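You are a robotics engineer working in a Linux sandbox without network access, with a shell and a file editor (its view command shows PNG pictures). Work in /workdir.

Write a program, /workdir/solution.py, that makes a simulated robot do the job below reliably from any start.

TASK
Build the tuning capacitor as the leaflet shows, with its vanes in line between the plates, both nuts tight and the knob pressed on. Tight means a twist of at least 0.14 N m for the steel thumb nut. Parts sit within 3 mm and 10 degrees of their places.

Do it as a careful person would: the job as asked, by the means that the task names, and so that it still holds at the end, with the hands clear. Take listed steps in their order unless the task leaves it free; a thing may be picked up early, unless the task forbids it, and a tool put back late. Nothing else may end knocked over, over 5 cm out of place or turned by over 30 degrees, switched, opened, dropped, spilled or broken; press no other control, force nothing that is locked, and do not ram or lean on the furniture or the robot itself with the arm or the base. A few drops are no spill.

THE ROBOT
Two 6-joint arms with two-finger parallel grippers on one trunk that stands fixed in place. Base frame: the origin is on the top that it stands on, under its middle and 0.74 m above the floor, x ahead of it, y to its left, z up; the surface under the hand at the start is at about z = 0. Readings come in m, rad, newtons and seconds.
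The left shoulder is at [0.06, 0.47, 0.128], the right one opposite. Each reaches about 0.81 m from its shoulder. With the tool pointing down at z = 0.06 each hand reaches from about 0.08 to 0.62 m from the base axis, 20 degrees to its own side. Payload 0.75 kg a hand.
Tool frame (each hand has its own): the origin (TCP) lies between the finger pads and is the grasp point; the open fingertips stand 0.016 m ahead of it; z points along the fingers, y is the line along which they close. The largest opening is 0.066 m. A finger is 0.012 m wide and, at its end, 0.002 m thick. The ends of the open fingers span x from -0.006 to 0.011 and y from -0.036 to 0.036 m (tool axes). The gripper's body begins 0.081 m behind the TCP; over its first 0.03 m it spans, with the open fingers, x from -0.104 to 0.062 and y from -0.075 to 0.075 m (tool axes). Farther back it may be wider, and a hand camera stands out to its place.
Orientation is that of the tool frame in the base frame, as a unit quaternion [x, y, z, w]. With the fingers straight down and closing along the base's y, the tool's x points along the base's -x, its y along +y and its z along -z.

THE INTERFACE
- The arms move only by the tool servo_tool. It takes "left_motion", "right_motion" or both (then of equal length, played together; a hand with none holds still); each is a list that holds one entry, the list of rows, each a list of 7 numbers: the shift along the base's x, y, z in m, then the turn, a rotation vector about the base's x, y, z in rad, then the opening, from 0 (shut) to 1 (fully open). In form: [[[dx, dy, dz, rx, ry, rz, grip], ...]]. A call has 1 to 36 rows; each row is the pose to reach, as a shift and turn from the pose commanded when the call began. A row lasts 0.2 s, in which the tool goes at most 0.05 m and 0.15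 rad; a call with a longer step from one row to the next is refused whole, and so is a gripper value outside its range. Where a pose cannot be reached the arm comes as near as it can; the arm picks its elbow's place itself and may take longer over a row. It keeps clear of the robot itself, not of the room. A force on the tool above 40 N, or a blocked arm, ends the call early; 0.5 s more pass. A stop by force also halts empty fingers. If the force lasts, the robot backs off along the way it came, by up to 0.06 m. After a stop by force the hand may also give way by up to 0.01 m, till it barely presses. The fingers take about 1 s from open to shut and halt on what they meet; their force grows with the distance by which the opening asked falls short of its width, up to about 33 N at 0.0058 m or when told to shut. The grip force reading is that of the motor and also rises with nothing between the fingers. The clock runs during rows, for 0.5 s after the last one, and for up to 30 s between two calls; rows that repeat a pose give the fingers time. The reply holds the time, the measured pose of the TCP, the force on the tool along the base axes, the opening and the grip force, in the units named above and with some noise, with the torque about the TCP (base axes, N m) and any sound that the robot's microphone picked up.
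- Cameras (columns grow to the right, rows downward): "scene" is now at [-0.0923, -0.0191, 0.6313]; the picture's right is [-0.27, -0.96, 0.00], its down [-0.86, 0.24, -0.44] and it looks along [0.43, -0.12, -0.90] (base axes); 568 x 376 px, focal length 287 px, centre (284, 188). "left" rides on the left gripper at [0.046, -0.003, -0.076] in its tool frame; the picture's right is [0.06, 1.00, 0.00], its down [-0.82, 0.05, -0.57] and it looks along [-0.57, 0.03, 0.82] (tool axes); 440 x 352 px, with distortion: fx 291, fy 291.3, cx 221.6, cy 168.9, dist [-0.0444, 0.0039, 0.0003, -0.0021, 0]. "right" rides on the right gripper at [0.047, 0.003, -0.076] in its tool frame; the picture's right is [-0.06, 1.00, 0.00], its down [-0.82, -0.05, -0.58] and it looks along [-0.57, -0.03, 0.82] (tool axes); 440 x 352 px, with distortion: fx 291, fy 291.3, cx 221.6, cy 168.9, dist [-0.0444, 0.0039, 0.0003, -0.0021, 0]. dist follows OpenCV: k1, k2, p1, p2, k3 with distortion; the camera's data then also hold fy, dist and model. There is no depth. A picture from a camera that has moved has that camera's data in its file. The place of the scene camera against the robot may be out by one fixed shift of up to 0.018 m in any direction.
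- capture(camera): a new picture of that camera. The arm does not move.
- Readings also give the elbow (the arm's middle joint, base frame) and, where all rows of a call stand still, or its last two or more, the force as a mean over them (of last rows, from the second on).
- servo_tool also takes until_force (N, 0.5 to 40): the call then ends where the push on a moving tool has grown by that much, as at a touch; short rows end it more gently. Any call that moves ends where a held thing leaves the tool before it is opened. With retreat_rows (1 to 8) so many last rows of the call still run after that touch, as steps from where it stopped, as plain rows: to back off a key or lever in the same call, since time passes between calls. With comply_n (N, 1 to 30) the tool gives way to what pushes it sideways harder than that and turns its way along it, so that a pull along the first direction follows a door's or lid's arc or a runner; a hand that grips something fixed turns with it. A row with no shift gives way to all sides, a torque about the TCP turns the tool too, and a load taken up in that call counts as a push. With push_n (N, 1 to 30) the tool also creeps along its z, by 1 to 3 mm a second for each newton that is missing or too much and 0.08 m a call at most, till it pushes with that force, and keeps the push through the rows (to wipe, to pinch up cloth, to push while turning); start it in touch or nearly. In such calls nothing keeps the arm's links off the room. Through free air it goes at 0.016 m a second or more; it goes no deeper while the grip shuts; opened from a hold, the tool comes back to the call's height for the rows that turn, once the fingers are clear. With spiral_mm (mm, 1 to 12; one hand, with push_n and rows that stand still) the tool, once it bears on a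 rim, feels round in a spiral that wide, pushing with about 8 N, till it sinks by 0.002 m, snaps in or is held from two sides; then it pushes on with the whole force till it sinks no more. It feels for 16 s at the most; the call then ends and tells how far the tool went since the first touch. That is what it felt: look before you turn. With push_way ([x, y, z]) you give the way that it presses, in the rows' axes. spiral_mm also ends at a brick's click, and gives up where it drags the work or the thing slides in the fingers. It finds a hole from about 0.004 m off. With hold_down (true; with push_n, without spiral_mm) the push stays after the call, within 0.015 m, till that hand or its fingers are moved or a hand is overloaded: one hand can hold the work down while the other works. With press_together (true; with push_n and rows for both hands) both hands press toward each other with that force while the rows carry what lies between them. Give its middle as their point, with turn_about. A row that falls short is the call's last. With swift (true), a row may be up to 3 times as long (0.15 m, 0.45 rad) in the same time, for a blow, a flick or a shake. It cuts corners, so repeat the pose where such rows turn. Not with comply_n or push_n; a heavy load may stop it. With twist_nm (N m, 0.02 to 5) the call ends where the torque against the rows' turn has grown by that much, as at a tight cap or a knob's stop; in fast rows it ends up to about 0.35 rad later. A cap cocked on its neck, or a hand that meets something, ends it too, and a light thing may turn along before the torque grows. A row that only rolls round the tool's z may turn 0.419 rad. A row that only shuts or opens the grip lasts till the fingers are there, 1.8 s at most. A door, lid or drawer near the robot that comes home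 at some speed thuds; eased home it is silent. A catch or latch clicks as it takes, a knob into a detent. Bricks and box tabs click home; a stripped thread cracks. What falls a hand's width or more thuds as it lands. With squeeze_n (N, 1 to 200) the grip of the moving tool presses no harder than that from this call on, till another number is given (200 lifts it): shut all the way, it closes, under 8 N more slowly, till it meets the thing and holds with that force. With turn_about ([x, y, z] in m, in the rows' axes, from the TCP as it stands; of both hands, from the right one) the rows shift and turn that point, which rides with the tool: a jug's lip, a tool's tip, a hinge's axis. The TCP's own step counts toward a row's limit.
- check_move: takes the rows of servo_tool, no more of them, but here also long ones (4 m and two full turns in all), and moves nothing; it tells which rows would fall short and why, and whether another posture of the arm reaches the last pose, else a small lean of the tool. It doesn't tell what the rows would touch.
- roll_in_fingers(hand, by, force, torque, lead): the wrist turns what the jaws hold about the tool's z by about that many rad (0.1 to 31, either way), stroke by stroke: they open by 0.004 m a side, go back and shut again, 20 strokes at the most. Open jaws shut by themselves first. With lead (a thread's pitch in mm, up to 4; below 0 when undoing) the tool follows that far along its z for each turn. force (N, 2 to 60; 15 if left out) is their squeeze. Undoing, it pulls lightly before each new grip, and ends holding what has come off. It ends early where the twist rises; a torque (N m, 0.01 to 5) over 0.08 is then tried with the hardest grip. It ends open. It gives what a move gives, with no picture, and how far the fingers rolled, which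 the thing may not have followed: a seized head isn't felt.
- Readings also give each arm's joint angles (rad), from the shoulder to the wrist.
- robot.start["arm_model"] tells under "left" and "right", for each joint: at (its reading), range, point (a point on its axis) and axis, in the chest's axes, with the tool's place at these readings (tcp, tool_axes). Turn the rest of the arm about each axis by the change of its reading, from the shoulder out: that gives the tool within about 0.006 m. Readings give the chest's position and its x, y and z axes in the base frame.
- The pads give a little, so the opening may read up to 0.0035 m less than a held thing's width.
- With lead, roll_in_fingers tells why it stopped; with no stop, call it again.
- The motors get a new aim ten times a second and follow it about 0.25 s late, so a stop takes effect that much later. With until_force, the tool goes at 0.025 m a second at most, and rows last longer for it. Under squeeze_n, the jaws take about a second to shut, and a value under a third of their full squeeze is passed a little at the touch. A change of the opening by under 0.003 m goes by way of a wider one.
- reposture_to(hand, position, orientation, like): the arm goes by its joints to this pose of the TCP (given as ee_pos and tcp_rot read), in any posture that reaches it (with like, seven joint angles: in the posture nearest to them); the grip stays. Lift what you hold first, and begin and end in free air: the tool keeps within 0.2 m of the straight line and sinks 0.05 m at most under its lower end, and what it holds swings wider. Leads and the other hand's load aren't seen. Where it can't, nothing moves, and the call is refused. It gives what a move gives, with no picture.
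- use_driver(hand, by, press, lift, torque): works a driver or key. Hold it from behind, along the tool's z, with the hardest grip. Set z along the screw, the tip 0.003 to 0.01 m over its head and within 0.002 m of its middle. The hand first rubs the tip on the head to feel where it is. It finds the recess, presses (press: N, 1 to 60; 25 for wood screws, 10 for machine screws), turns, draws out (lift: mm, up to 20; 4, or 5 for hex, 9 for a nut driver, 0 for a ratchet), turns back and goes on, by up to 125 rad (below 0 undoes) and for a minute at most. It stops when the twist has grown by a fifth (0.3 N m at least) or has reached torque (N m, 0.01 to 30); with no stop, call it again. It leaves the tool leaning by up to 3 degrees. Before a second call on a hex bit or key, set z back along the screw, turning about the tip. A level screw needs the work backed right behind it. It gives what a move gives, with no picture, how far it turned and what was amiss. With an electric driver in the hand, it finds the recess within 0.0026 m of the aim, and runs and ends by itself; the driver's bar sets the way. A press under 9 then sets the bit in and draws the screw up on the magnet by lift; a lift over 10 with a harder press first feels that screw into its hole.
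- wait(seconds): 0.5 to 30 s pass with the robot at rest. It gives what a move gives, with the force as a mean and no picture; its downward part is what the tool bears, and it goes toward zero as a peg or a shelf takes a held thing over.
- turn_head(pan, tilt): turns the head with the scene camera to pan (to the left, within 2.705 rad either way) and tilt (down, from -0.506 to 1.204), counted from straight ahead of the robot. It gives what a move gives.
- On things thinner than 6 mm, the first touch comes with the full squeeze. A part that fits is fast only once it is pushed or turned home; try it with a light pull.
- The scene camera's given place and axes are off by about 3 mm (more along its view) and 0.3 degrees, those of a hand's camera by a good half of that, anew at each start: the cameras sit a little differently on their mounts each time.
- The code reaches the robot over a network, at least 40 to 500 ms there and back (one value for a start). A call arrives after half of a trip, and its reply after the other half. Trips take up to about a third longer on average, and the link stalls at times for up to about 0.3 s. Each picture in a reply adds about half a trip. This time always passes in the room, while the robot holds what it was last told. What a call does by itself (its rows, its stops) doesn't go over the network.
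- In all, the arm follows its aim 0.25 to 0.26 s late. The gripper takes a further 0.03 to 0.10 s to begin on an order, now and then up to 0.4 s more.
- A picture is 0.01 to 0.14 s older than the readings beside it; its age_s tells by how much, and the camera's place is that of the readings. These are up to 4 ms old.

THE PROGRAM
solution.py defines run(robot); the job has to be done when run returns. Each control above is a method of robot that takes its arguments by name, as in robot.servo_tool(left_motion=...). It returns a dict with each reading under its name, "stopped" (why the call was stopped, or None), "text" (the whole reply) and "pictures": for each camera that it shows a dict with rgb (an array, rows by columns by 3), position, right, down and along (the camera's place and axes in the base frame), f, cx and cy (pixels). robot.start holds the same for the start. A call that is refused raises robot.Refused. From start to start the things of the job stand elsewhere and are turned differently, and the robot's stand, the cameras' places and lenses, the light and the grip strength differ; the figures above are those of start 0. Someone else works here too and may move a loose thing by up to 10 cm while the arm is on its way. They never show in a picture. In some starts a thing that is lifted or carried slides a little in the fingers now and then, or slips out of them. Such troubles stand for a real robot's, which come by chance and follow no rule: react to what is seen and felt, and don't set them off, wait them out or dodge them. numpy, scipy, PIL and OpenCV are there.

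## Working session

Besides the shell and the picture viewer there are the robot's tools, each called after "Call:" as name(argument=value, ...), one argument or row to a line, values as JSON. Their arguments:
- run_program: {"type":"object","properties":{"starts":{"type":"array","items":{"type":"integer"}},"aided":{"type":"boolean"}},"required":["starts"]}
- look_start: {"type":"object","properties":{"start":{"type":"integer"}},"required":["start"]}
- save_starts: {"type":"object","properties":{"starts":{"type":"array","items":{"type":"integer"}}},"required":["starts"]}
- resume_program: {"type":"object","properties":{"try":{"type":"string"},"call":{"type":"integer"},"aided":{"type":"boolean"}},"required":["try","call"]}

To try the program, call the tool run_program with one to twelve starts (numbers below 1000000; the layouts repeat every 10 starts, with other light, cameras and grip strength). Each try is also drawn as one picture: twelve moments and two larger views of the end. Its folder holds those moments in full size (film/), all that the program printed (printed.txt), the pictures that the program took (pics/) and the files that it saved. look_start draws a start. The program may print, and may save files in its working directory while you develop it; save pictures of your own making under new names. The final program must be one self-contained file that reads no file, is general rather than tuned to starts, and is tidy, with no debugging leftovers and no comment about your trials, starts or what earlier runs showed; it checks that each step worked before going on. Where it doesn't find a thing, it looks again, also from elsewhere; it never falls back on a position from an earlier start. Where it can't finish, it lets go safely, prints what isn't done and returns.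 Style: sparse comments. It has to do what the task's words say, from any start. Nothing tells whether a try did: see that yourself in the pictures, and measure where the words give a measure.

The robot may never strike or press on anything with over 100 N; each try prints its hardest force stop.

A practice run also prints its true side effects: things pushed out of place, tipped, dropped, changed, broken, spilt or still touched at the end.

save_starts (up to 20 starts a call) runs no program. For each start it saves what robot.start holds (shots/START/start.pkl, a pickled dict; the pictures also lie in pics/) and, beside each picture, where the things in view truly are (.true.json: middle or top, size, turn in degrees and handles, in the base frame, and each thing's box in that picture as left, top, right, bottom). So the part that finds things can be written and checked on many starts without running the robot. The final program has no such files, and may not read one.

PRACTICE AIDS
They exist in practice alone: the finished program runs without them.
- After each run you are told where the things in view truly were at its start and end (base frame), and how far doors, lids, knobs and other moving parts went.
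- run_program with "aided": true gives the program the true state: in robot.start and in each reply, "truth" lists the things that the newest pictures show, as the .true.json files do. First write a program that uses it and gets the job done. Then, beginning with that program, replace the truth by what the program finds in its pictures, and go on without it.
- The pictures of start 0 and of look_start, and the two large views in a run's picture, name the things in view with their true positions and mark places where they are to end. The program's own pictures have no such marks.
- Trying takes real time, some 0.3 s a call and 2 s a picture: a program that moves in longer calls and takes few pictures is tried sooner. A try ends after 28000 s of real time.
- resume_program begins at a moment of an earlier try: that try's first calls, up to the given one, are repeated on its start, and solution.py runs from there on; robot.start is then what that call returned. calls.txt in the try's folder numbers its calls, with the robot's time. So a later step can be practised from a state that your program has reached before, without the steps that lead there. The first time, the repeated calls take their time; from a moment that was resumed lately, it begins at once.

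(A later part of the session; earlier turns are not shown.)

View /tmp/m.png

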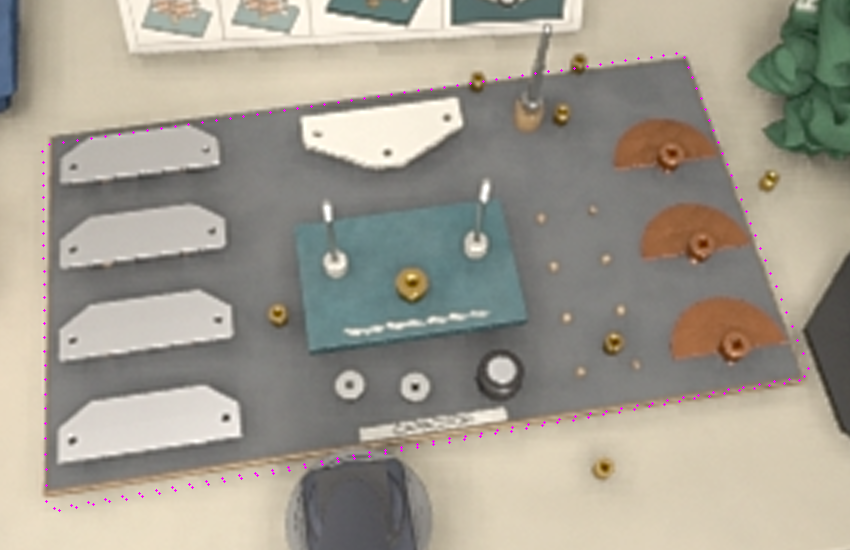

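```bash
cd /workdir; ls; ls src dev; wc -l src/*
```

```text
dev
pics
runs
shots
solution.py
src
start0
dev:
an1.py
an10.py
an11.py
an12.py
an13.py
an2.pkl
an2.py
an3.py
an4.py
an5.py
an6.py
an7.py
an8.py
an9.py
base0.py
build.py
drop.py
dry.py
events.py
exp1.py
exp2.py
exp3.py
exp4.py
exp5.py
exp6.py
exp7.py
exp_nut.py
full.py
geo1.py
geo2.pkl
geo2.py
geo3.py
geo4.py
heldcrops.py
heldseq.py
hooks.py
kin0.py
lib.py
mkres.py
mont.py
probe_body.py
shaft0.py
shaft1.py
show.py
state.py
t_all.py
t_full.py
t_shaft.py
tools.py
vis0.py

src:
10_math.py
20_vision.py
30_arm.py
40_parts.py
50_world.py
60_skills.py
70_build.py
  103 src/10_math.py
  344 src/20_vision.py
  319 src/30_arm.py
  180 src/40_parts.py
  436 src/50_world.py
  325 src/60_skills.py
  287 src/70_build.py
 1994 total
```

```bash
cd /workdir; cat src/10_math.py src/20_vision.py
```

```text
"""Builds the tuning capacitor: shaft, plates, vanes, sleeves, end plate, nuts and knob."""
from functools import lru_cache
from itertools import islice

import cv2
import numpy as np
from scipy.optimize import differential_evolution
from scipy.spatial import ConvexHull
from scipy.spatial.transform import Rotation

MM = 1e-3
DEG = np.pi / 180


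class Trouble(Exception):
    """A step went wrong and may be tried again."""


class Stuck(Exception):
    """The job cannot go on."""


def unit(v):
    return v / np.maximum(np.linalg.norm(v, axis=-1, keepdims=True), 1e-12)


def wrap(angle, period=2 * np.pi):
    return (angle + period / 2) % period - period / 2


def turn(vector):
    return cv2.Rodrigues(np.array(vector, float))[0]


def pose(R=np.eye(3), t=(0, 0, 0)):
    T = np.eye(4)
    T[:3, :3], T[:3, 3] = R, t
    return T


def shift(x=0.0, y=0.0, z=0.0):
    return pose(t=(x, y, z))


def spin(yaw):
    return pose(turn([0, 0, yaw]))


def pitch(angle):
    return pose(turn([0, angle, 0]))


def inv(T):
    return pose(T[:3, :3].T, -T[:3, :3].T @ T[:3, 3])


def act(T, points):
    return np.asarray(points) @ T[:3, :3].T + T[:3, 3]


def exp6(x):
    return pose(turn(x[3:]), x[:3])


def log6(T):
    return np.r_[T[:3, 3], Rotation.from_matrix(T[:3, :3]).as_rotvec()]


def gap(A, B):
    """Shift and turn, in the base's axes, that lead from pose A to pose B."""
    return np.r_[B[:3, 3] - A[:3, 3], Rotation.from_matrix(B[:3, :3] @ A[:3, :3].T).as_rotvec()]


def yaw_of(T):
    return np.arctan2(T[1, 0], T[0, 0])


def tilt_of(T):
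    return np.arccos(np.clip(T[2, 2], -1, 1))


def spread(xy, z, tilt, yaw):
    """Covariance of a pose in its own axes, from deviations in mm and degrees."""
    xy, tilt = np.broadcast_to(xy, 2), np.broadcast_to(tilt, 2)
    return np.diag(np.r_[xy * MM, z * MM, tilt * DEG, yaw * DEG] ** 2)


def adjoint(T):
    """Takes a small motion from a frame's own axes into those in which the frame has this pose."""
    R = T[:3, :3]
    return np.block([[R, np.cross(T[:3, 3], R.T).T], [np.zeros((3, 3)), R]])


def apart(A, B):
    return np.linalg.norm(A[:2, 3] - B[:2, 3])


DOWN = pitch(np.pi)


def pointing_down(x, y, z, yaw=0.0, lean=0.0):
    """A tool pose whose camera looks along the yaw."""
    return shift(x, y, z) @ spin(yaw) @ pitch(-lean) @ DOWN


# ---------------------------------------------------------------- pictures and edge models

GREY = np.float32([0.33, 0.34, 0.33])


def contrast(D):
    grey = D @ GREY
    return np.sqrt(grey ** 2 + 3 * ((D - grey[..., None]) ** 2).sum(-1))


class View:
    """A picture with its lens, its camera's pose and a mask of what the robot does not hide."""

    def __init__(self, picture):
        self.rgb = np.ascontiguousarray(picture['rgb'])
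        self.img = cv2.GaussianBlur(self.rgb.astype(np.float32), (0, 0), 0.6)
        self.h, self.w = self.rgb.shape[:2]
        self.f = np.array([picture['f'], picture.get('fy', picture['f'])])
        self.c = np.array([picture['cx'], picture['cy']]) - 0.5
        self.dist = np.array(picture.get('dist', np.zeros(5)), float)
        axes = np.c_[picture['right'], picture['down'], picture['along']]
        self.T = pose(Rotation.from_matrix(axes).as_matrix(), picture['position'])
        self.free = np.ones((self.h, self.w), np.uint8)
        self.balance = np.ones(3, np.float32)
        self.maps = None

    def px(self, P):
        z = np.maximum(P[..., 2], 1e-3)
        x, y = np.clip(P[..., 0] / z, -2, 2), np.clip(P[..., 1] / z, -2, 2)
        k1, k2, p1, p2, k3 = self.dist
        r = x * x + y * y
        bent = [x * k + 2 * p1 * x * y + p2 * (r + 2 * x * x), y * k + p1 * (r + 2 * y * y) + 2 * p2 * x * y]
        return np.stack(bent, -1) * self.f + self.c

    def rays(self, uv):
        K = np.array([[self.f[0], 0, self.c[0]], [0, self.f[1], self.c[1]], [0, 0, 1]])
        n = cv2.undistortPoints(np.array(uv, float).reshape(-1, 1, 2), K, self.dist)[:, 0]
        return np.c_[n, np.ones(len(n))]

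    def project(self, points):
        return self.px(act(inv(self.T), points))

    def on_level(self, uv, z):
        d = self.rays(uv) @ self.T[:3, :3].T
        return self.T[:3, 3] + d * ((z - self.T[2, 3]) / np.minimum(d[:, 2:], -1e-3))

    def sample(self, uv):
        uv = uv.astype(np.float32)
        return cv2.remap(self.img, uv[..., 0], uv[..., 1], cv2.INTER_CUBIC, borderMode=cv2.BORDER_REPLICATE)

    def sees(self, uv):
        u, v = np.rint(uv[..., 0]).astype(int), np.rint(uv[..., 1]).astype(int)
        inside = (u > 1) & (u < self.w - 2) & (v > 1) & (v < self.h - 2)
        return inside & (self.free[v.clip(0, self.h - 1), u.clip(0, self.w - 1)] > 0)

    def hide(self, points, margin):
        """Masks the hull of these points (camera axes)."""
        hull = cv2.convexHull(np.rint(self.px(points)).astype(np.int32))
        cv2.fillConvexPoly(self.free, hull, 0)
        cv2.polylines(self.free, [hull], True, 0, 2 * margin + 1)
        self.maps = None

    def hide_solids(self, solids, margin):
        for solid, T in solids:
            corners = act(inv(self.T) @ T, solid.corners())
            if corners[:, 2].min() > 0.01:
                self.hide(corners, margin)

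    def edge_maps(self):
        if self.maps is None:
            gx, gy = (cv2.Sobel(self.img, cv2.CV_32F, *k, scale=0.125) for k in ((1, 0), (0, 1)))
            slope = [contrast(gx * np.float32(np.cos(a)) + gy * np.float32(np.sin(a)))
                     for a in np.arange(8) * np.pi / 8]
            self.maps = []
            for k in range(8):
                m = (slope[k] - slope[k - 4]).clip(0)
                m = np.where(self.free > 0, m / (m + 5), 0.2).astype(np.float32)
                self.maps.append(np.pad(cv2.GaussianBlur(m, (0, 0), 1.0), 80, constant_values=0.2))
        return self.maps


def ring(x, y, r, n):
    a = (np.arange(n) + 0.5) * 2 * np.pi / n
    return np.c_[x + r * np.cos(a), y + r * np.sin(a)]


def box(a, b, x=0.0, y=0.0):
    return [(x - a, y - b), (x + a, y - b), (x + a, y + b), (x - a, y + b)]


class Solid:
    """An upright convex prism (outline, anticlockwise) or cylinder (x, y, r), sizes in mm.

    use names the edges to look for: far top rim, crease of the top, base, sides, holes.
    """

    def __init__(self, shape, z0, z1, holes=(), use='tcbsh', step=2.5):
        self.shape = np.array(shape, float) * MM
        self.z0, self.z1, self.use, self.step = z0 * MM, z1 * MM, use, step * MM
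        self.round = self.shape.ndim == 1
        self.poly = ring(*self.shape, 16) if self.round else self.shape
        self.out = unit((np.roll(self.poly, -1, 0) - self.poly)[:, ::-1] * [1, -1])
        self.rim = self.trace(self.shape)
        self.holes = [self.trace(np.array(h, float) * MM) for h in holes]
        self.normals = np.vstack([np.c_[self.out, np.zeros(len(self.out))], [0, 0, 1], [0, 0, -1]])
        self.offsets = np.r_[(self.out * self.poly).sum(1), self.z1, -self.z0]
        rim = self.rim[0][::2] if self.round else np.vstack([self.rim[0], self.poly])
        levels = np.linspace(self.z1, self.z0, int((self.z1 - self.z0) / 0.008) + 1)
        self.cloud = np.vstack([np.c_[rim, np.full(len(rim), z)] for z in levels])

    def trace(self, shape):
        if shape.ndim == 1:
            p = ring(*shape, int(max(16, 2 * np.pi * shape[2] / self.step)))
            return p, unit(p - shape[:2])
        points, normals = [], []
        for a, b in zip(shape, np.roll(shape, -1, 0)):
            n = int(max(1, np.linalg.norm(b - a) / self.step + 0.37))
            points.append(a + (b - a) * ((np.arange(n) + 0.5) / n)[:, None])
            normals.append(np.tile(unit((b - a)[::-1] * [1, -1]), (n, 1)))
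        return np.vstack(points), np.vstack(normals)

    def edges(self, eye):
        """Rows of point, tangent and whether that edge shows from the eye."""
        def level(p, n, z, on):
            return np.c_[p, np.full(len(p), z), -n[:, 1], n[:, 0], np.zeros(len(p)), on & np.ones(len(p), bool)]
        p, n = self.rim
        near = ((eye[:2] - p) * n).sum(1) > 0
        top, base = eye[2] > self.z1, eye[2] < self.z0
        rows = [level(p, n, self.z1, np.where(near, ('c' if top else 't') in self.use, top and 't' in self.use)),
                level(p, n, self.z0, (near | base) & ('b' in self.use))]
        rows += [level(p, n, self.z1, top and 'h' in self.use) for p, n in self.holes]
        if self.round:
            d = eye[:2] - self.shape[:2]
            a = np.arctan2(d[1], d[0]) + np.array([-1, 1]) * np.arccos(min(1, self.shape[2] / np.linalg.norm(d)))
            sides, on = self.shape[:2] + self.shape[2] * np.c_[np.cos(a), np.sin(a)], np.ones(2, bool)
        else:
            facing = ((eye[:2] - self.poly) * self.out).sum(1) > 0
            sides, on = self.poly, facing != np.roll(facing, 1)
        k = int((self.z1 - self.z0) / self.step + 0.37)
        for z in self.z0 + (self.z1 - self.z0) * (np.arange(k) + 0.5) / max(k, 1):
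            rows.append(np.c_[sides, np.tile([z, 0, 0, 1], (len(sides), 1)), on & ('s' in self.use)])
        return np.vstack(rows)

    def hides(self, P, eye, grow):
        a, b = P @ self.normals.T - self.offsets - grow, (eye - P) @ self.normals.T
        t = -a / np.where(np.abs(b) < 1e-12, 1e-12, b)
        return np.where(b < 0, t, 0).max(1).clip(0.005) < np.where(b >= 0, t, 1).min(1)

    def corners(self):
        return np.vstack([np.c_[self.poly, np.full(len(self.poly), z)] for z in (self.z0, self.z1)])


class Model:
    """Solids, each with its pose in the model's frame; blockers only hide edges."""

    def __init__(self, solids, blockers=()):
        self.solids = [s if isinstance(s, tuple) else (s, np.eye(4)) for s in solids]
        self.blockers = list(blockers)

    def at(self, T):
        return [(s, T @ own) for s, own in self.solids]

    def behind(self, blockers, T=np.eye(4)):
        """The model with further blockers, given in a frame in which it has this pose."""
        return Model(self.solids, self.blockers + [(s, inv(T) @ own) for s, own in blockers])

    def edges(self, eye):
        rows, owner = [], []
        for i, (s, T) in enumerate(self.solids):
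            e = s.edges(act(inv(T), eye))
            rows.append(np.c_[act(T, e[:, :3]), e[:, 3:6] @ T[:3, :3].T, e[:, 6]])
            owner += [i] * len(e)
        E, owner = np.vstack(rows), np.array(owner)
        for i, (s, T) in enumerate(self.solids + self.blockers):
            test = np.flatnonzero((E[:, 6] > 0) & (owner != i))
            back = inv(T)
            grow = 0.25 * MM if i < len(self.solids) else 1.2 * MM
            E[test[s.hides(act(back, E[test, :3]), act(back, eye), grow)], 6] = 0
        return E

    def corners(self):
        return np.vstack([act(T, s.corners()) for s, T in self.solids])


def shown_edges(model, T):
    E = model.edges(inv(T)[:3, 3])
    return E[E[:, 6] > 0]


def across(view, T, E):
    """Pixels of edge points and the unit normals there; T takes the model into the camera's axes."""
    P = act(T, E[:, :3])
    uv = view.px(P)
    along = unit(view.px(P + 1e-4 * E[:, 3:6] @ T[:3, :3].T) - uv)
    return uv, along[:, ::-1] * [1, -1], view.sees(uv) & (P[:, 2] > 0.02)


def find_edges(view, uv, normal, reach):
    steps = np.arange(-reach - 1.5, reach + 1.51, 0.5)
    line = uv[:, None] + steps[None, :, None] * normal[:, None]
    colours = sum(view.sample(line + k * normal[:, None, ::-1] * [1, -1]) for k in (-1, 0, 1)) / 3
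    M, steps = contrast(colours[:, 2:] - colours[:, :-2]), steps[1:-1]
    peak = np.zeros_like(M, bool)
    peak[:, 1:-1] = (M[:, 1:-1] >= M[:, :-2]) & (M[:, 1:-1] > M[:, 2:])
    merit = np.where(peak, np.sqrt(M) * np.exp(-0.5 * (steps / reach) ** 2), 0)
    i, k = merit.argmax(1).clip(1, len(steps) - 2), np.arange(len(uv))
    a, b, c = M[k, i - 1], M[k, i], M[k, i + 1]
    found = uv + (steps[i] + (0.25 * (a - c) / np.minimum(a - 2 * b + c, -1e-6)).clip(-1, 1))[:, None] * normal
    return found, ((merit[k, i] > 0) & (b > 2.0) & view.sees(found)) * np.minimum(1, b / 8)


class Fit:
    """Pose of a model in the camera's axes, its covariance, and how well the edges agree."""

    def __init__(self, T, cov, score=0.0, count=0, cost=0.0):
        self.T, self.cov, self.score, self.count, self.cost = T, cov, score, count, cost
        self.merit = score * count / (count + 10) - 0.002 * cost


def fit(view, model, prior, cov, start=None, reaches=(4, 3, 2, 1.5)):
    T = prior if start is None else start
    W = np.linalg.inv(cov)
    nudges = [exp6(d) for d in 1e-5 * np.eye(6)]
    for reach in reaches:
        E = shown_edges(model, T)
        uv, normal, seen = across(view, T, E)
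        if seen.sum() < 6:
            return Fit(prior, cov)
        P, normal = E[seen, :3], normal[seen]
        found, weight = find_edges(view, uv[seen], normal, reach)
        J = np.stack([((view.px(act(T @ d, P)) - uv[seen]) * normal).sum(1) / 1e-5 for d in nudges], 1)
        for _ in range(3):
            miss = ((found - view.px(act(T, P))) * normal).sum(1)
            u = weight / (1 + (miss / max(0.35, reach / 4)) ** 2) / (0.3 + len(P) / 400)
            H = (J.T * u) @ J + W
            T = T @ exp6(np.linalg.solve(H, J.T @ (u * miss) - W @ log6(inv(prior) @ T)))
    moved = log6(inv(prior) @ T)
    return Fit(T, np.linalg.inv(H), (weight * (np.abs(miss) < 0.8)).mean(), len(P), moved @ W @ moved)


def slide(view, model, T, reach):
    """The shift in the picture, within reach, that suits the model's edges best, and its merit."""
    E = shown_edges(model, T)
    uv, normal, seen = across(view, T, E)
    if seen.sum() < 6:
        return uv[:1].reshape(-1, 2).sum(0), np.zeros(2), 0.0
    bins = np.rint(np.arctan2(normal[:, 1], normal[:, 0]) * 8 / np.pi).astype(int) % 8
    maps, total = view.edge_maps(), np.zeros((2 * reach + 1,) * 2, np.float32)
    for (x, y), k in zip(np.rint(uv[seen]).astype(int) + 80, bins[seen]):
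        total += maps[k][y - reach:y + reach + 1, x - reach:x + reach + 1]
    y, x = np.unravel_index(total.argmax(), total.shape)
    return np.median(uv[seen], 0), np.array([x - reach, y - reach]), total.max() / (seen.sum() + 5)


def search(view, model, prior, cov, reach, trials=(np.eye(4),), keep=2):
    """Fits a model that may lie some pixels off the prior, or turned as in one of the trials."""
    starts = []
    for trial in trials:
        T = prior @ trial
        middle, step, merit = slide(view, model, T, reach)
        if merit > 0:
            P = act(T, shown_edges(model, T)[:, :3])
            anchor = act(inv(T), P[np.argmin(np.linalg.norm(view.px(P) - middle, axis=1))])
            here = view.px(act(T, anchor))
            J = np.stack([(view.px(act(T @ exp6(d), anchor)) - here) / 1e-5 for d in 1e-5 * np.eye(6)], 1)
            starts.append((merit, T @ exp6(cov @ J.T @ np.linalg.solve(J @ cov @ J.T + 0.1 * np.eye(2), step))))
    starts = [T for _, T in sorted(starts, key=lambda s: -s[0])[:keep]]
    fits = [fit(view, model, prior, cov, T, (5, 3, 2, 1.5, 1.5)) for T in starts + [prior]]
    return max(fits, key=lambda found: found.merit)


def scan(view, model, yaws, z, centre, size, step):
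    """The best places for a model that rests at this height in a square: rows of merit, x, y and yaw."""
    half, rim = int(size / 2 / step) + 1, int(np.linalg.norm(model.corners()[:, :2], axis=1).max() / step) + 2
    axis = np.arange(-half - rim, half + rim + 1) * step
    grid = np.stack(np.meshgrid(axis + centre[0], axis + centre[1], [0.0], indexing='ij'), -1)[:, :, 0]
    maps, pixels, warped = view.edge_maps(), {}, {}
    best, best_yaw = np.zeros((2, 2 * half + 1, 2 * half + 1), np.float32)
    for yaw in yaws:
        T = inv(view.T) @ shift(*centre, z) @ spin(yaw)
        E = shown_edges(model, T)
        E = E[::len(E) // 70 + 1]
        normal = across(view, T, E)[1]
        bins = np.rint(np.arctan2(normal[:, 1], normal[:, 0]) * 8 / np.pi).astype(int) % 8
        total = np.zeros_like(best)
        for (i, j, level), k in zip(np.rint(act(spin(yaw), E[:, :3]) / step).astype(int).tolist(), bins):
            if level not in pixels:
                pixels[level] = (view.project(grid + [0, 0, z + level * step]) + 80).astype(np.float32)
            if (level, k) not in warped:
                warped[level, k] = cv2.remap(maps[k], pixels[level], None, cv2.INTER_LINEAR, borderValue=0.2)
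            total += warped[level, k][rim + i:rim + i + 2 * half + 1, rim + j:rim + j + 2 * half + 1]
        total /= len(E)
        best_yaw[total > best] = yaw
        best = np.maximum(best, total)
    i, j = np.nonzero(best >= cv2.dilate(best, np.ones((9, 9), np.uint8)))
    rows = np.c_[best[i, j], grid[i + rim, j + rim, :2], best_yaw[i, j]]
    return rows[np.argsort(-rows[:, 0])[:3]]


def has_tint(view, colours, tint):
    """Which of a picture's colours have a hue and a saturation within these bounds."""
    hue, saturation, value = cv2.split(cv2.cvtColor(colours * view.balance / 255, cv2.COLOR_RGB2HSV))
    return (hue > tint[0]) & (hue < tint[1]) & (saturation > tint[2]) & (saturation < tint[3]) & (value > 0.08)


def blobs(view, tint, z, least, most):
    """Where patches of this tint lie, if they are at height z and their area in square mm suits."""
    mask = cv2.morphologyEx(view.free * has_tint(view, view.img, tint), cv2.MORPH_CLOSE, np.ones((3, 3), np.uint8))
    if least > 100:
        mask = cv2.morphologyEx(mask, cv2.MORPH_OPEN, np.ones((2, 2), np.uint8))
    count, _, stats, middles = cv2.connectedComponentsWithStats(mask)
    if count < 2:
        return np.zeros((0, 3))
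    places = view.on_level(middles[1:], z)
    area = stats[1:, 4] * (act(inv(view.T), places)[:, 2] / view.f[0] / MM) ** 2
    return places[(area > least) & (area < most)]


class Fingers:
    """Three edges of each finger, in the tool's axes."""
    LINES = [((8.2, 1.96, 16), (18.92, 25.29, -37.48), 25, 0.08, 0.9),
             ((4.97, -0.35, 16), (-4.99, 0.17, 16), 8, 0.2, 0.85),
             ((-1.6, -0.16, 16), (-23.8, 6.07, -45), 30, 0.05, 0.9)]
    HULLS = [[(7.6, 0, 16.5), (8.2, 2, 16.2), (-3, 0, 16.8), (19, 25.3, -37.5), (20, 5, -41), (-26, 6.7, -51),
              (-26, 60, -51), (10, 60, -45)],
             [(22, 6, -43), (22, 60, -43), (0, 7, -66), (0, 60, -66)]]

    def __init__(self, width):
        self.half = np.array([0, width / 2, 0])

    def edges(self, eye):
        rows = []
        for side in ([1, 1, 1], [1, -1, 1]):
            for a, b, n, t0, t1 in self.LINES:
                a, b = np.array(a) * MM, np.array(b) * MM
                P = (a + (b - a) * np.linspace(t0, t1, n)[:, None] + self.half) * side
                rows.append(np.c_[P, np.tile(unit((b - a) * side), (n, 1)), np.ones(n)])
        return np.vstack(rows)

    def hulls(self):
        return [(np.array(h) * MM + self.half) * side for side in ([1, 1, 1], [1, -1, 1]) for h in self.HULLS]
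```

```bash
cd /workdir; cat src/40_parts.py
```

```text
# ---------------------------------------------------------------- the parts (sizes in mm, z from the underside)

class Kind:
    """A sort of part: its shape, the turn after which it looks alike, and where the fingers take it."""

    def __init__(self, name, solids, period=0.0, width=0, tips=0, grips=None, raised=(0,), extra=(), tint=None):
        self.name, self.period, self.width, self.tint = name, period, width * MM, tint
        self.upright, self.rest = self, np.eye(4)
        self.model = Model(solids)
        self.standing = Model(list(solids) + list(extra))
        corners = self.standing.corners()
        self.radius, self.height = np.linalg.norm(corners[:, :2], axis=1).max(), corners[:, 2].max()
        self.middle = self.model.corners().mean(0)
        self.flat = self.radius > 2 * self.height
        self.raised = [z * MM for z in raised]
        grips = grips or [(0, 0, yaw, lean) for lean in (0, 20, -20) for yaw in np.arange(24) * 15]
        self.grips = [pointing_down(x * MM, y * MM, tips * MM, yaw * DEG, lean * DEG) @ inv(TIPS)
                      for x, y, yaw, lean in grips]

    def yaws(self, step):
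        count = int(self.period * self.radius / step) + 1
        return np.arange(count) * self.period / count


def mirrored(half):
    return [(x, -y) for x, y in half] + half[::-1]


BRASS, COPPER, WOOD, STEEL = (33, 58, 0.47, 1.0), (12, 31, 0.4, 0.9), (26, 36, 0.3, 0.56), (-1, 361, -1, 0.22)
POSTS = [(11, 56), (11, -56)]
BUSH = (-17, 0)
FOOT_BODY = [Solid(box(55, 85), 0, 14, use='tc', step=4), Solid((*BUSH, 11.8), 14, 27.8, [(*BUSH, 4.4)], step=2)]
FOOT_BODY += [Solid((*p, 8.4), 14, 27.9, step=2) for p in POSTS]
RODS = [Solid((*p, 2.85), 28, 113.6, use='s', step=3) for p in POSTS]
RODS += [Solid((*p, 2.0), 113.6, 114.6, use='t') for p in POSTS]
FOOT = Kind('foot', FOOT_BODY, 2 * np.pi, extra=RODS)
BOARD = Kind('board', [Solid(box(160, 290), 0, 9, use='tcb', step=12)], np.pi)
LEAFLET = Kind('leaflet', [(Solid(box(147, 210, 147), -12, 0, use='tc', step=10), shift(z=6 * MM) @ pitch(-60.2 * DEG))])
MAST = Model([Solid((0, 0, 47), 0, 55, step=5), Solid((0, 0, 33), 55, 115, step=5),
              (Solid((0, 0, 21), 0, 280, step=5), shift(z=0.1) @ pitch(-18 * DEG))])

HOLDER = Solid((0, 0, 11.9), 0, 21.2, use='cs')
SHAFT = Kind('shaft', [Solid((0, 0, 8.9), 21.5, 30.5, use='tcs', step=2), Solid(box(3.95, 3.95), 30.5, 76, use='s'),
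                       Solid((0, 0, 3.75), 76, 116.2, use='s'), Solid((0, 0, 2.7), 116.2, 118, use='t'),
                       Solid((0, 0, 3.8), 0, 21.5, use='s')],
             np.pi / 2, 8, 60, [(0, 0, yaw, 0) for yaw in (0, 90, 180, 270)],
             extra=[HOLDER], tint=WOOD)
PLATE = Kind('plate', [Solid(mirrored([(-15, 66), (10, 66), (28, 42)]), 0, 2, [(0, 56, 3.3), (0, -56, 3.3)], 'tch', 3)],
             2 * np.pi, 43, -3, [(6.5, 36, -90, 5), (6.5, -36, 90, 5), (6.5, 36, 90, 0), (6.5, -36, -90, 0)], (10, 0))
END_PLATE = Kind('end plate', [Solid(mirrored([(-39, 12), (-8, 68), (19, 68)]), 0, 6,
                                     [(0, 56, 4.1), (0, -56, 4.1), (-28, 0, 4.1)], 'tch', 3)],
                 2 * np.pi, 58, -2, [(-10, 0, 90, 0), (-10, 0, -90, 0)], (10, 0))
VANE = Kind('vane', [Solid([(45.8 * np.sin(a), -45.8 * np.cos(a)) for a in np.linspace(0, np.pi, 25)], 0, 2, (), 'tc', 4),
                     Solid((0, 0, 9.8), 2, 16, [box(4.4, 4.4)], 'tcsh', 2)], 2 * np.pi, 20, 5)
SLEEVE_BODY = Solid((0, 0, 6.85), 0, 13.9, [(0, 0, 3.7)], step=1.6)
SLEEVE = Kind('sleeve', [SLEEVE_BODY], 0, 14, 4, tint=BRASS)
NUT_BODY = Solid((0, 0, 10.6), 0, 14, [(0, 0, 3.6)], 'tcsh', 2)
NUT = Kind('nut', [NUT_BODY], 0, 22, 4)
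NUT.grips = [grip @ shift(TIPS[0, 3]) for grip in NUT.grips]
KNOB = Kind('knob', [Solid((0, 0, 17.7), 0, 19.8, use='tsb', step=3), Solid((0, 0, 9.9), 22.5, 22.6, use='tc', step=2)],
            0, 36, 5)


def on_its_side(kind, solids, along, height, droop=0.0, tint=None):
    """A round part that has fallen over; its axes begin under the place where the fingers take it."""
    rest = shift(z=height * MM) @ pitch((90 + droop) * DEG) @ shift(z=-along * MM)
    lying = Kind('lying ' + kind.name, [(solid, rest) for solid in solids], np.pi * (1 + (droop > 0)), kind.width / MM,
                 tint=tint)
    lying.grips = [pointing_down(0, 0, height * MM, yaw, lean * DEG) @ shift(z=2.5 * MM) @ inv(TIPS)
                   for lean in (0, 45, 32, -22, -35) for yaw in (0, np.pi)]
    lying.upright, lying.rest = kind, rest
    return lying


LYING = {SLEEVE: on_its_side(SLEEVE, [SLEEVE_BODY], 6.95, 6.85, tint=BRASS),
         NUT: on_its_side(NUT, [NUT_BODY], 7, 10.6),
         SHAFT: on_its_side(SHAFT, [Solid((0, 0, 8.9), 21.5, 30.5, step=2), Solid((0, 0, 4.6), 30.5, 76, use='s'),
                                    Solid((0, 0, 3.75), 76, 117, use='ts'), Solid((0, 0, 3.8), 0, 21.5, use='bs')],
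                            66, 6.8, 3.4)}
FALLEN_SHAFT = LYING[SHAFT]
FALLEN_SHAFT.grips += [FALLEN_SHAFT.rest @ shift(z=along * MM) @ spin(roll * DEG) @ inv(FALLEN_SHAFT.rest) @ grip
                       for along in (0, -20, 20) for roll in (0, -16, 16) if along or roll
                       for grip in FALLEN_SHAFT.grips[:2]]


class ShaftShape:
    """Matches a fallen shaft as a patch of steel against its ground, since its highlights mislead edge fits.

    It counts only where the scene camera's picture has changed since the first one. A placing is the x and y of
    the place where the fingers take it, its yaw, how far its top end dips, and how far other things prop it up.
    """
    PROFILE = MM * np.array([(-66, 3.8), (-45, 3.8), (-44, 8.9), (-35, 8.9), (-34, 4.9), (10, 4.9), (11, 3.6), (51, 3.6)])
    STATIONS = MM * np.array([-66, -55, -44, -35, -22, -11, 0, 10, 24, 38, 51])

    def __init__(self, views, ground, scene, first):
        self.views, self.ground, self.scene = views, ground, scene
        along, aside = (axis.ravel() * MM for axis in np.meshgrid(np.arange(-71, 57, 2), np.arange(-12, 12.1, 1.5)))
        out = np.abs(aside) - np.interp(along, *self.PROFILE.T, left=-MM, right=-MM)
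        near = out < 5.2 * MM
        self.points, inside = np.c_[along, aside][near], out[near] < 0
        self.weights = np.where(inside, 1 / inside.sum(), -1 / (~inside).sum())
        self.maps = [self.steel(view) for view in views]
        self.unchanged = cv2.erode(np.float32(contrast(scene.img - first.img) < 14), np.ones((3, 3)))

    def steel(self, view):
        """Steel is brighter than the board, and less yellow than the table."""
        colours, grey = view.img * view.balance, (view.img @ GREY).clip(1)
        brighter = grey / (cv2.medianBlur(view.rgb, 61) @ GREY).clip(1)
        yellow = (colours[..., 0] - colours[..., 2]) / grey
        pixels = np.stack(np.meshgrid(np.arange(view.w), np.arange(view.h)), -1).reshape(-1, 2)
        on_board = self.ground(view.on_level(pixels, BOARD.height)).reshape(grey.shape) > 0
        table = np.median(np.r_[yellow[~on_board & (view.free > 0) & (yellow > 0.08) & (yellow < 0.3)], 0.15])
        share = np.where(on_board, (brighter - 0.92) / 0.2, (0.85 - yellow / table) / 0.4).clip(0, 1)
        return np.float32(np.where(view.free > 0, share * has_tint(view, view.img, STEEL), 0.3))

    def axes(self, x, y, yaw, dip, prop):
        along = np.c_[np.cos(yaw) * np.cos(dip), np.sin(yaw) * np.cos(dip), -np.sin(dip)]
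        line = np.c_[x, y, 0 * x][:, None] + self.STATIONS[:, None] * along[:, None]
        under = self.ground(line.reshape(-1, 3)).reshape(len(x), -1) + np.interp(self.STATIONS, *self.PROFILE.T)
        return np.c_[x, y, (under - line[..., 2]).max(1) + prop.clip(0)], along

    def merit(self, placings, stride=1):
        """How well each placing covers steel and nothing else; of two alike, the one that lies lower wins."""
        origin, along = self.axes(*placings)
        total = 0
        for view, steel in zip(self.views, self.maps):
            aside = unit(np.cross(along, origin - view.T[:3, 3]))
            uv = np.float32(view.project(origin[:, None] + self.points[::stride] @ np.stack([along, aside], 1)))
            total += cv2.remap(steel, uv, None, cv2.INTER_LINEAR, borderValue=0.3) @ self.weights[::stride] * stride
        uv = np.float32(self.scene.project(origin[:, None] + self.STATIONS[:, None] * along[:, None]))
        unchanged = cv2.remap(self.unchanged, uv, None, cv2.INTER_LINEAR, borderValue=1).mean(1)
        height = origin[:, 2] - 0.012 * along[:, 2] - 0.016
        return total / len(self.views) - 0.5 * unchanged - 1.2 * height

    def find(self, centre, radius):
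        """The pose of the fallen shaft within a square, and how well it matches."""
        low, high = np.r_[centre - radius, -4.0, -0.4, -0.03], np.r_[centre + radius, 4.0, 0.4, 0.02]
        tries = np.random.default_rng(0).uniform(low, high, (50000, 5))
        merits = np.concatenate([self.merit(some.T, 7) for some in np.split(tries, 25)])
        span = np.array([0.04, 0.04, 0.25, 0.4, 0.025])
        middles = [np.r_[start[:2], start[2] + back, 0, 0] for start in tries[np.argsort(-merits)[:3]] for back in (0, np.pi)]
        found = [differential_evolution(lambda placings: -self.merit(placings), np.c_[middle - span, middle + span],
                                        maxiter=70, seed=0, polish=False, updating='deferred', vectorized=True)
                 for middle in middles]
        best = min(found, key=lambda result: result.fun)
        origin = self.axes(*best.x[:, None])[0][0]
        T = shift(*origin) @ spin(best.x[2]) @ pitch(np.pi / 2 + best.x[3]) @ shift(z=self.STATIONS[0])
        return T @ inv(FALLEN_SHAFT.rest), -best.fun


class Seat:
    """A part's place in the foot's axes.

    entries are the heights at which its holes meet a rod; below stop it goes only by being turned or pressed.
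    """

    def __init__(self, kind, xy, z, entries, holes=((0, 0),), stop=0):
        self.kind, self.entries, self.stop = kind, [entry * MM for entry in entries], stop * MM
        self.T = shift(xy[0] * MM, xy[1] * MM, z * MM)
        self.holes = np.array([(x, y, 0) for x, y in holes]) * MM

    def turns(self):
        period = self.kind.period or 15 * DEG
        return [self.T @ spin(yaw) for yaw in np.arange(0, 2 * np.pi - 0.01, period)]


def seats():
    """The leaflet's steps in their order."""
    pair = [(0, 56), (0, -56)]
    steps = [Seat(SHAFT, BUSH, 6.5, [28])]
    for level in range(4):
        z = 29.2 + 16 * level
        steps.append(Seat(PLATE, (11, 0), z, [115], pair))
        if level < 3:
            steps.append(Seat(VANE, BUSH, z + 8, [124.5, 82.5]))
        steps += [Seat(SLEEVE, post, z + 1.7, [115]) for post in POSTS]
    steps.append(Seat(END_PLATE, (11, 0), 93.2, [124.5, 115], pair + [(-28, 0)]))
    return steps + [Seat(NUT, post, 99.2, [115], stop=105) for post in POSTS] + [Seat(KNOB, BUSH, 107, [124.5], stop=109)]
```

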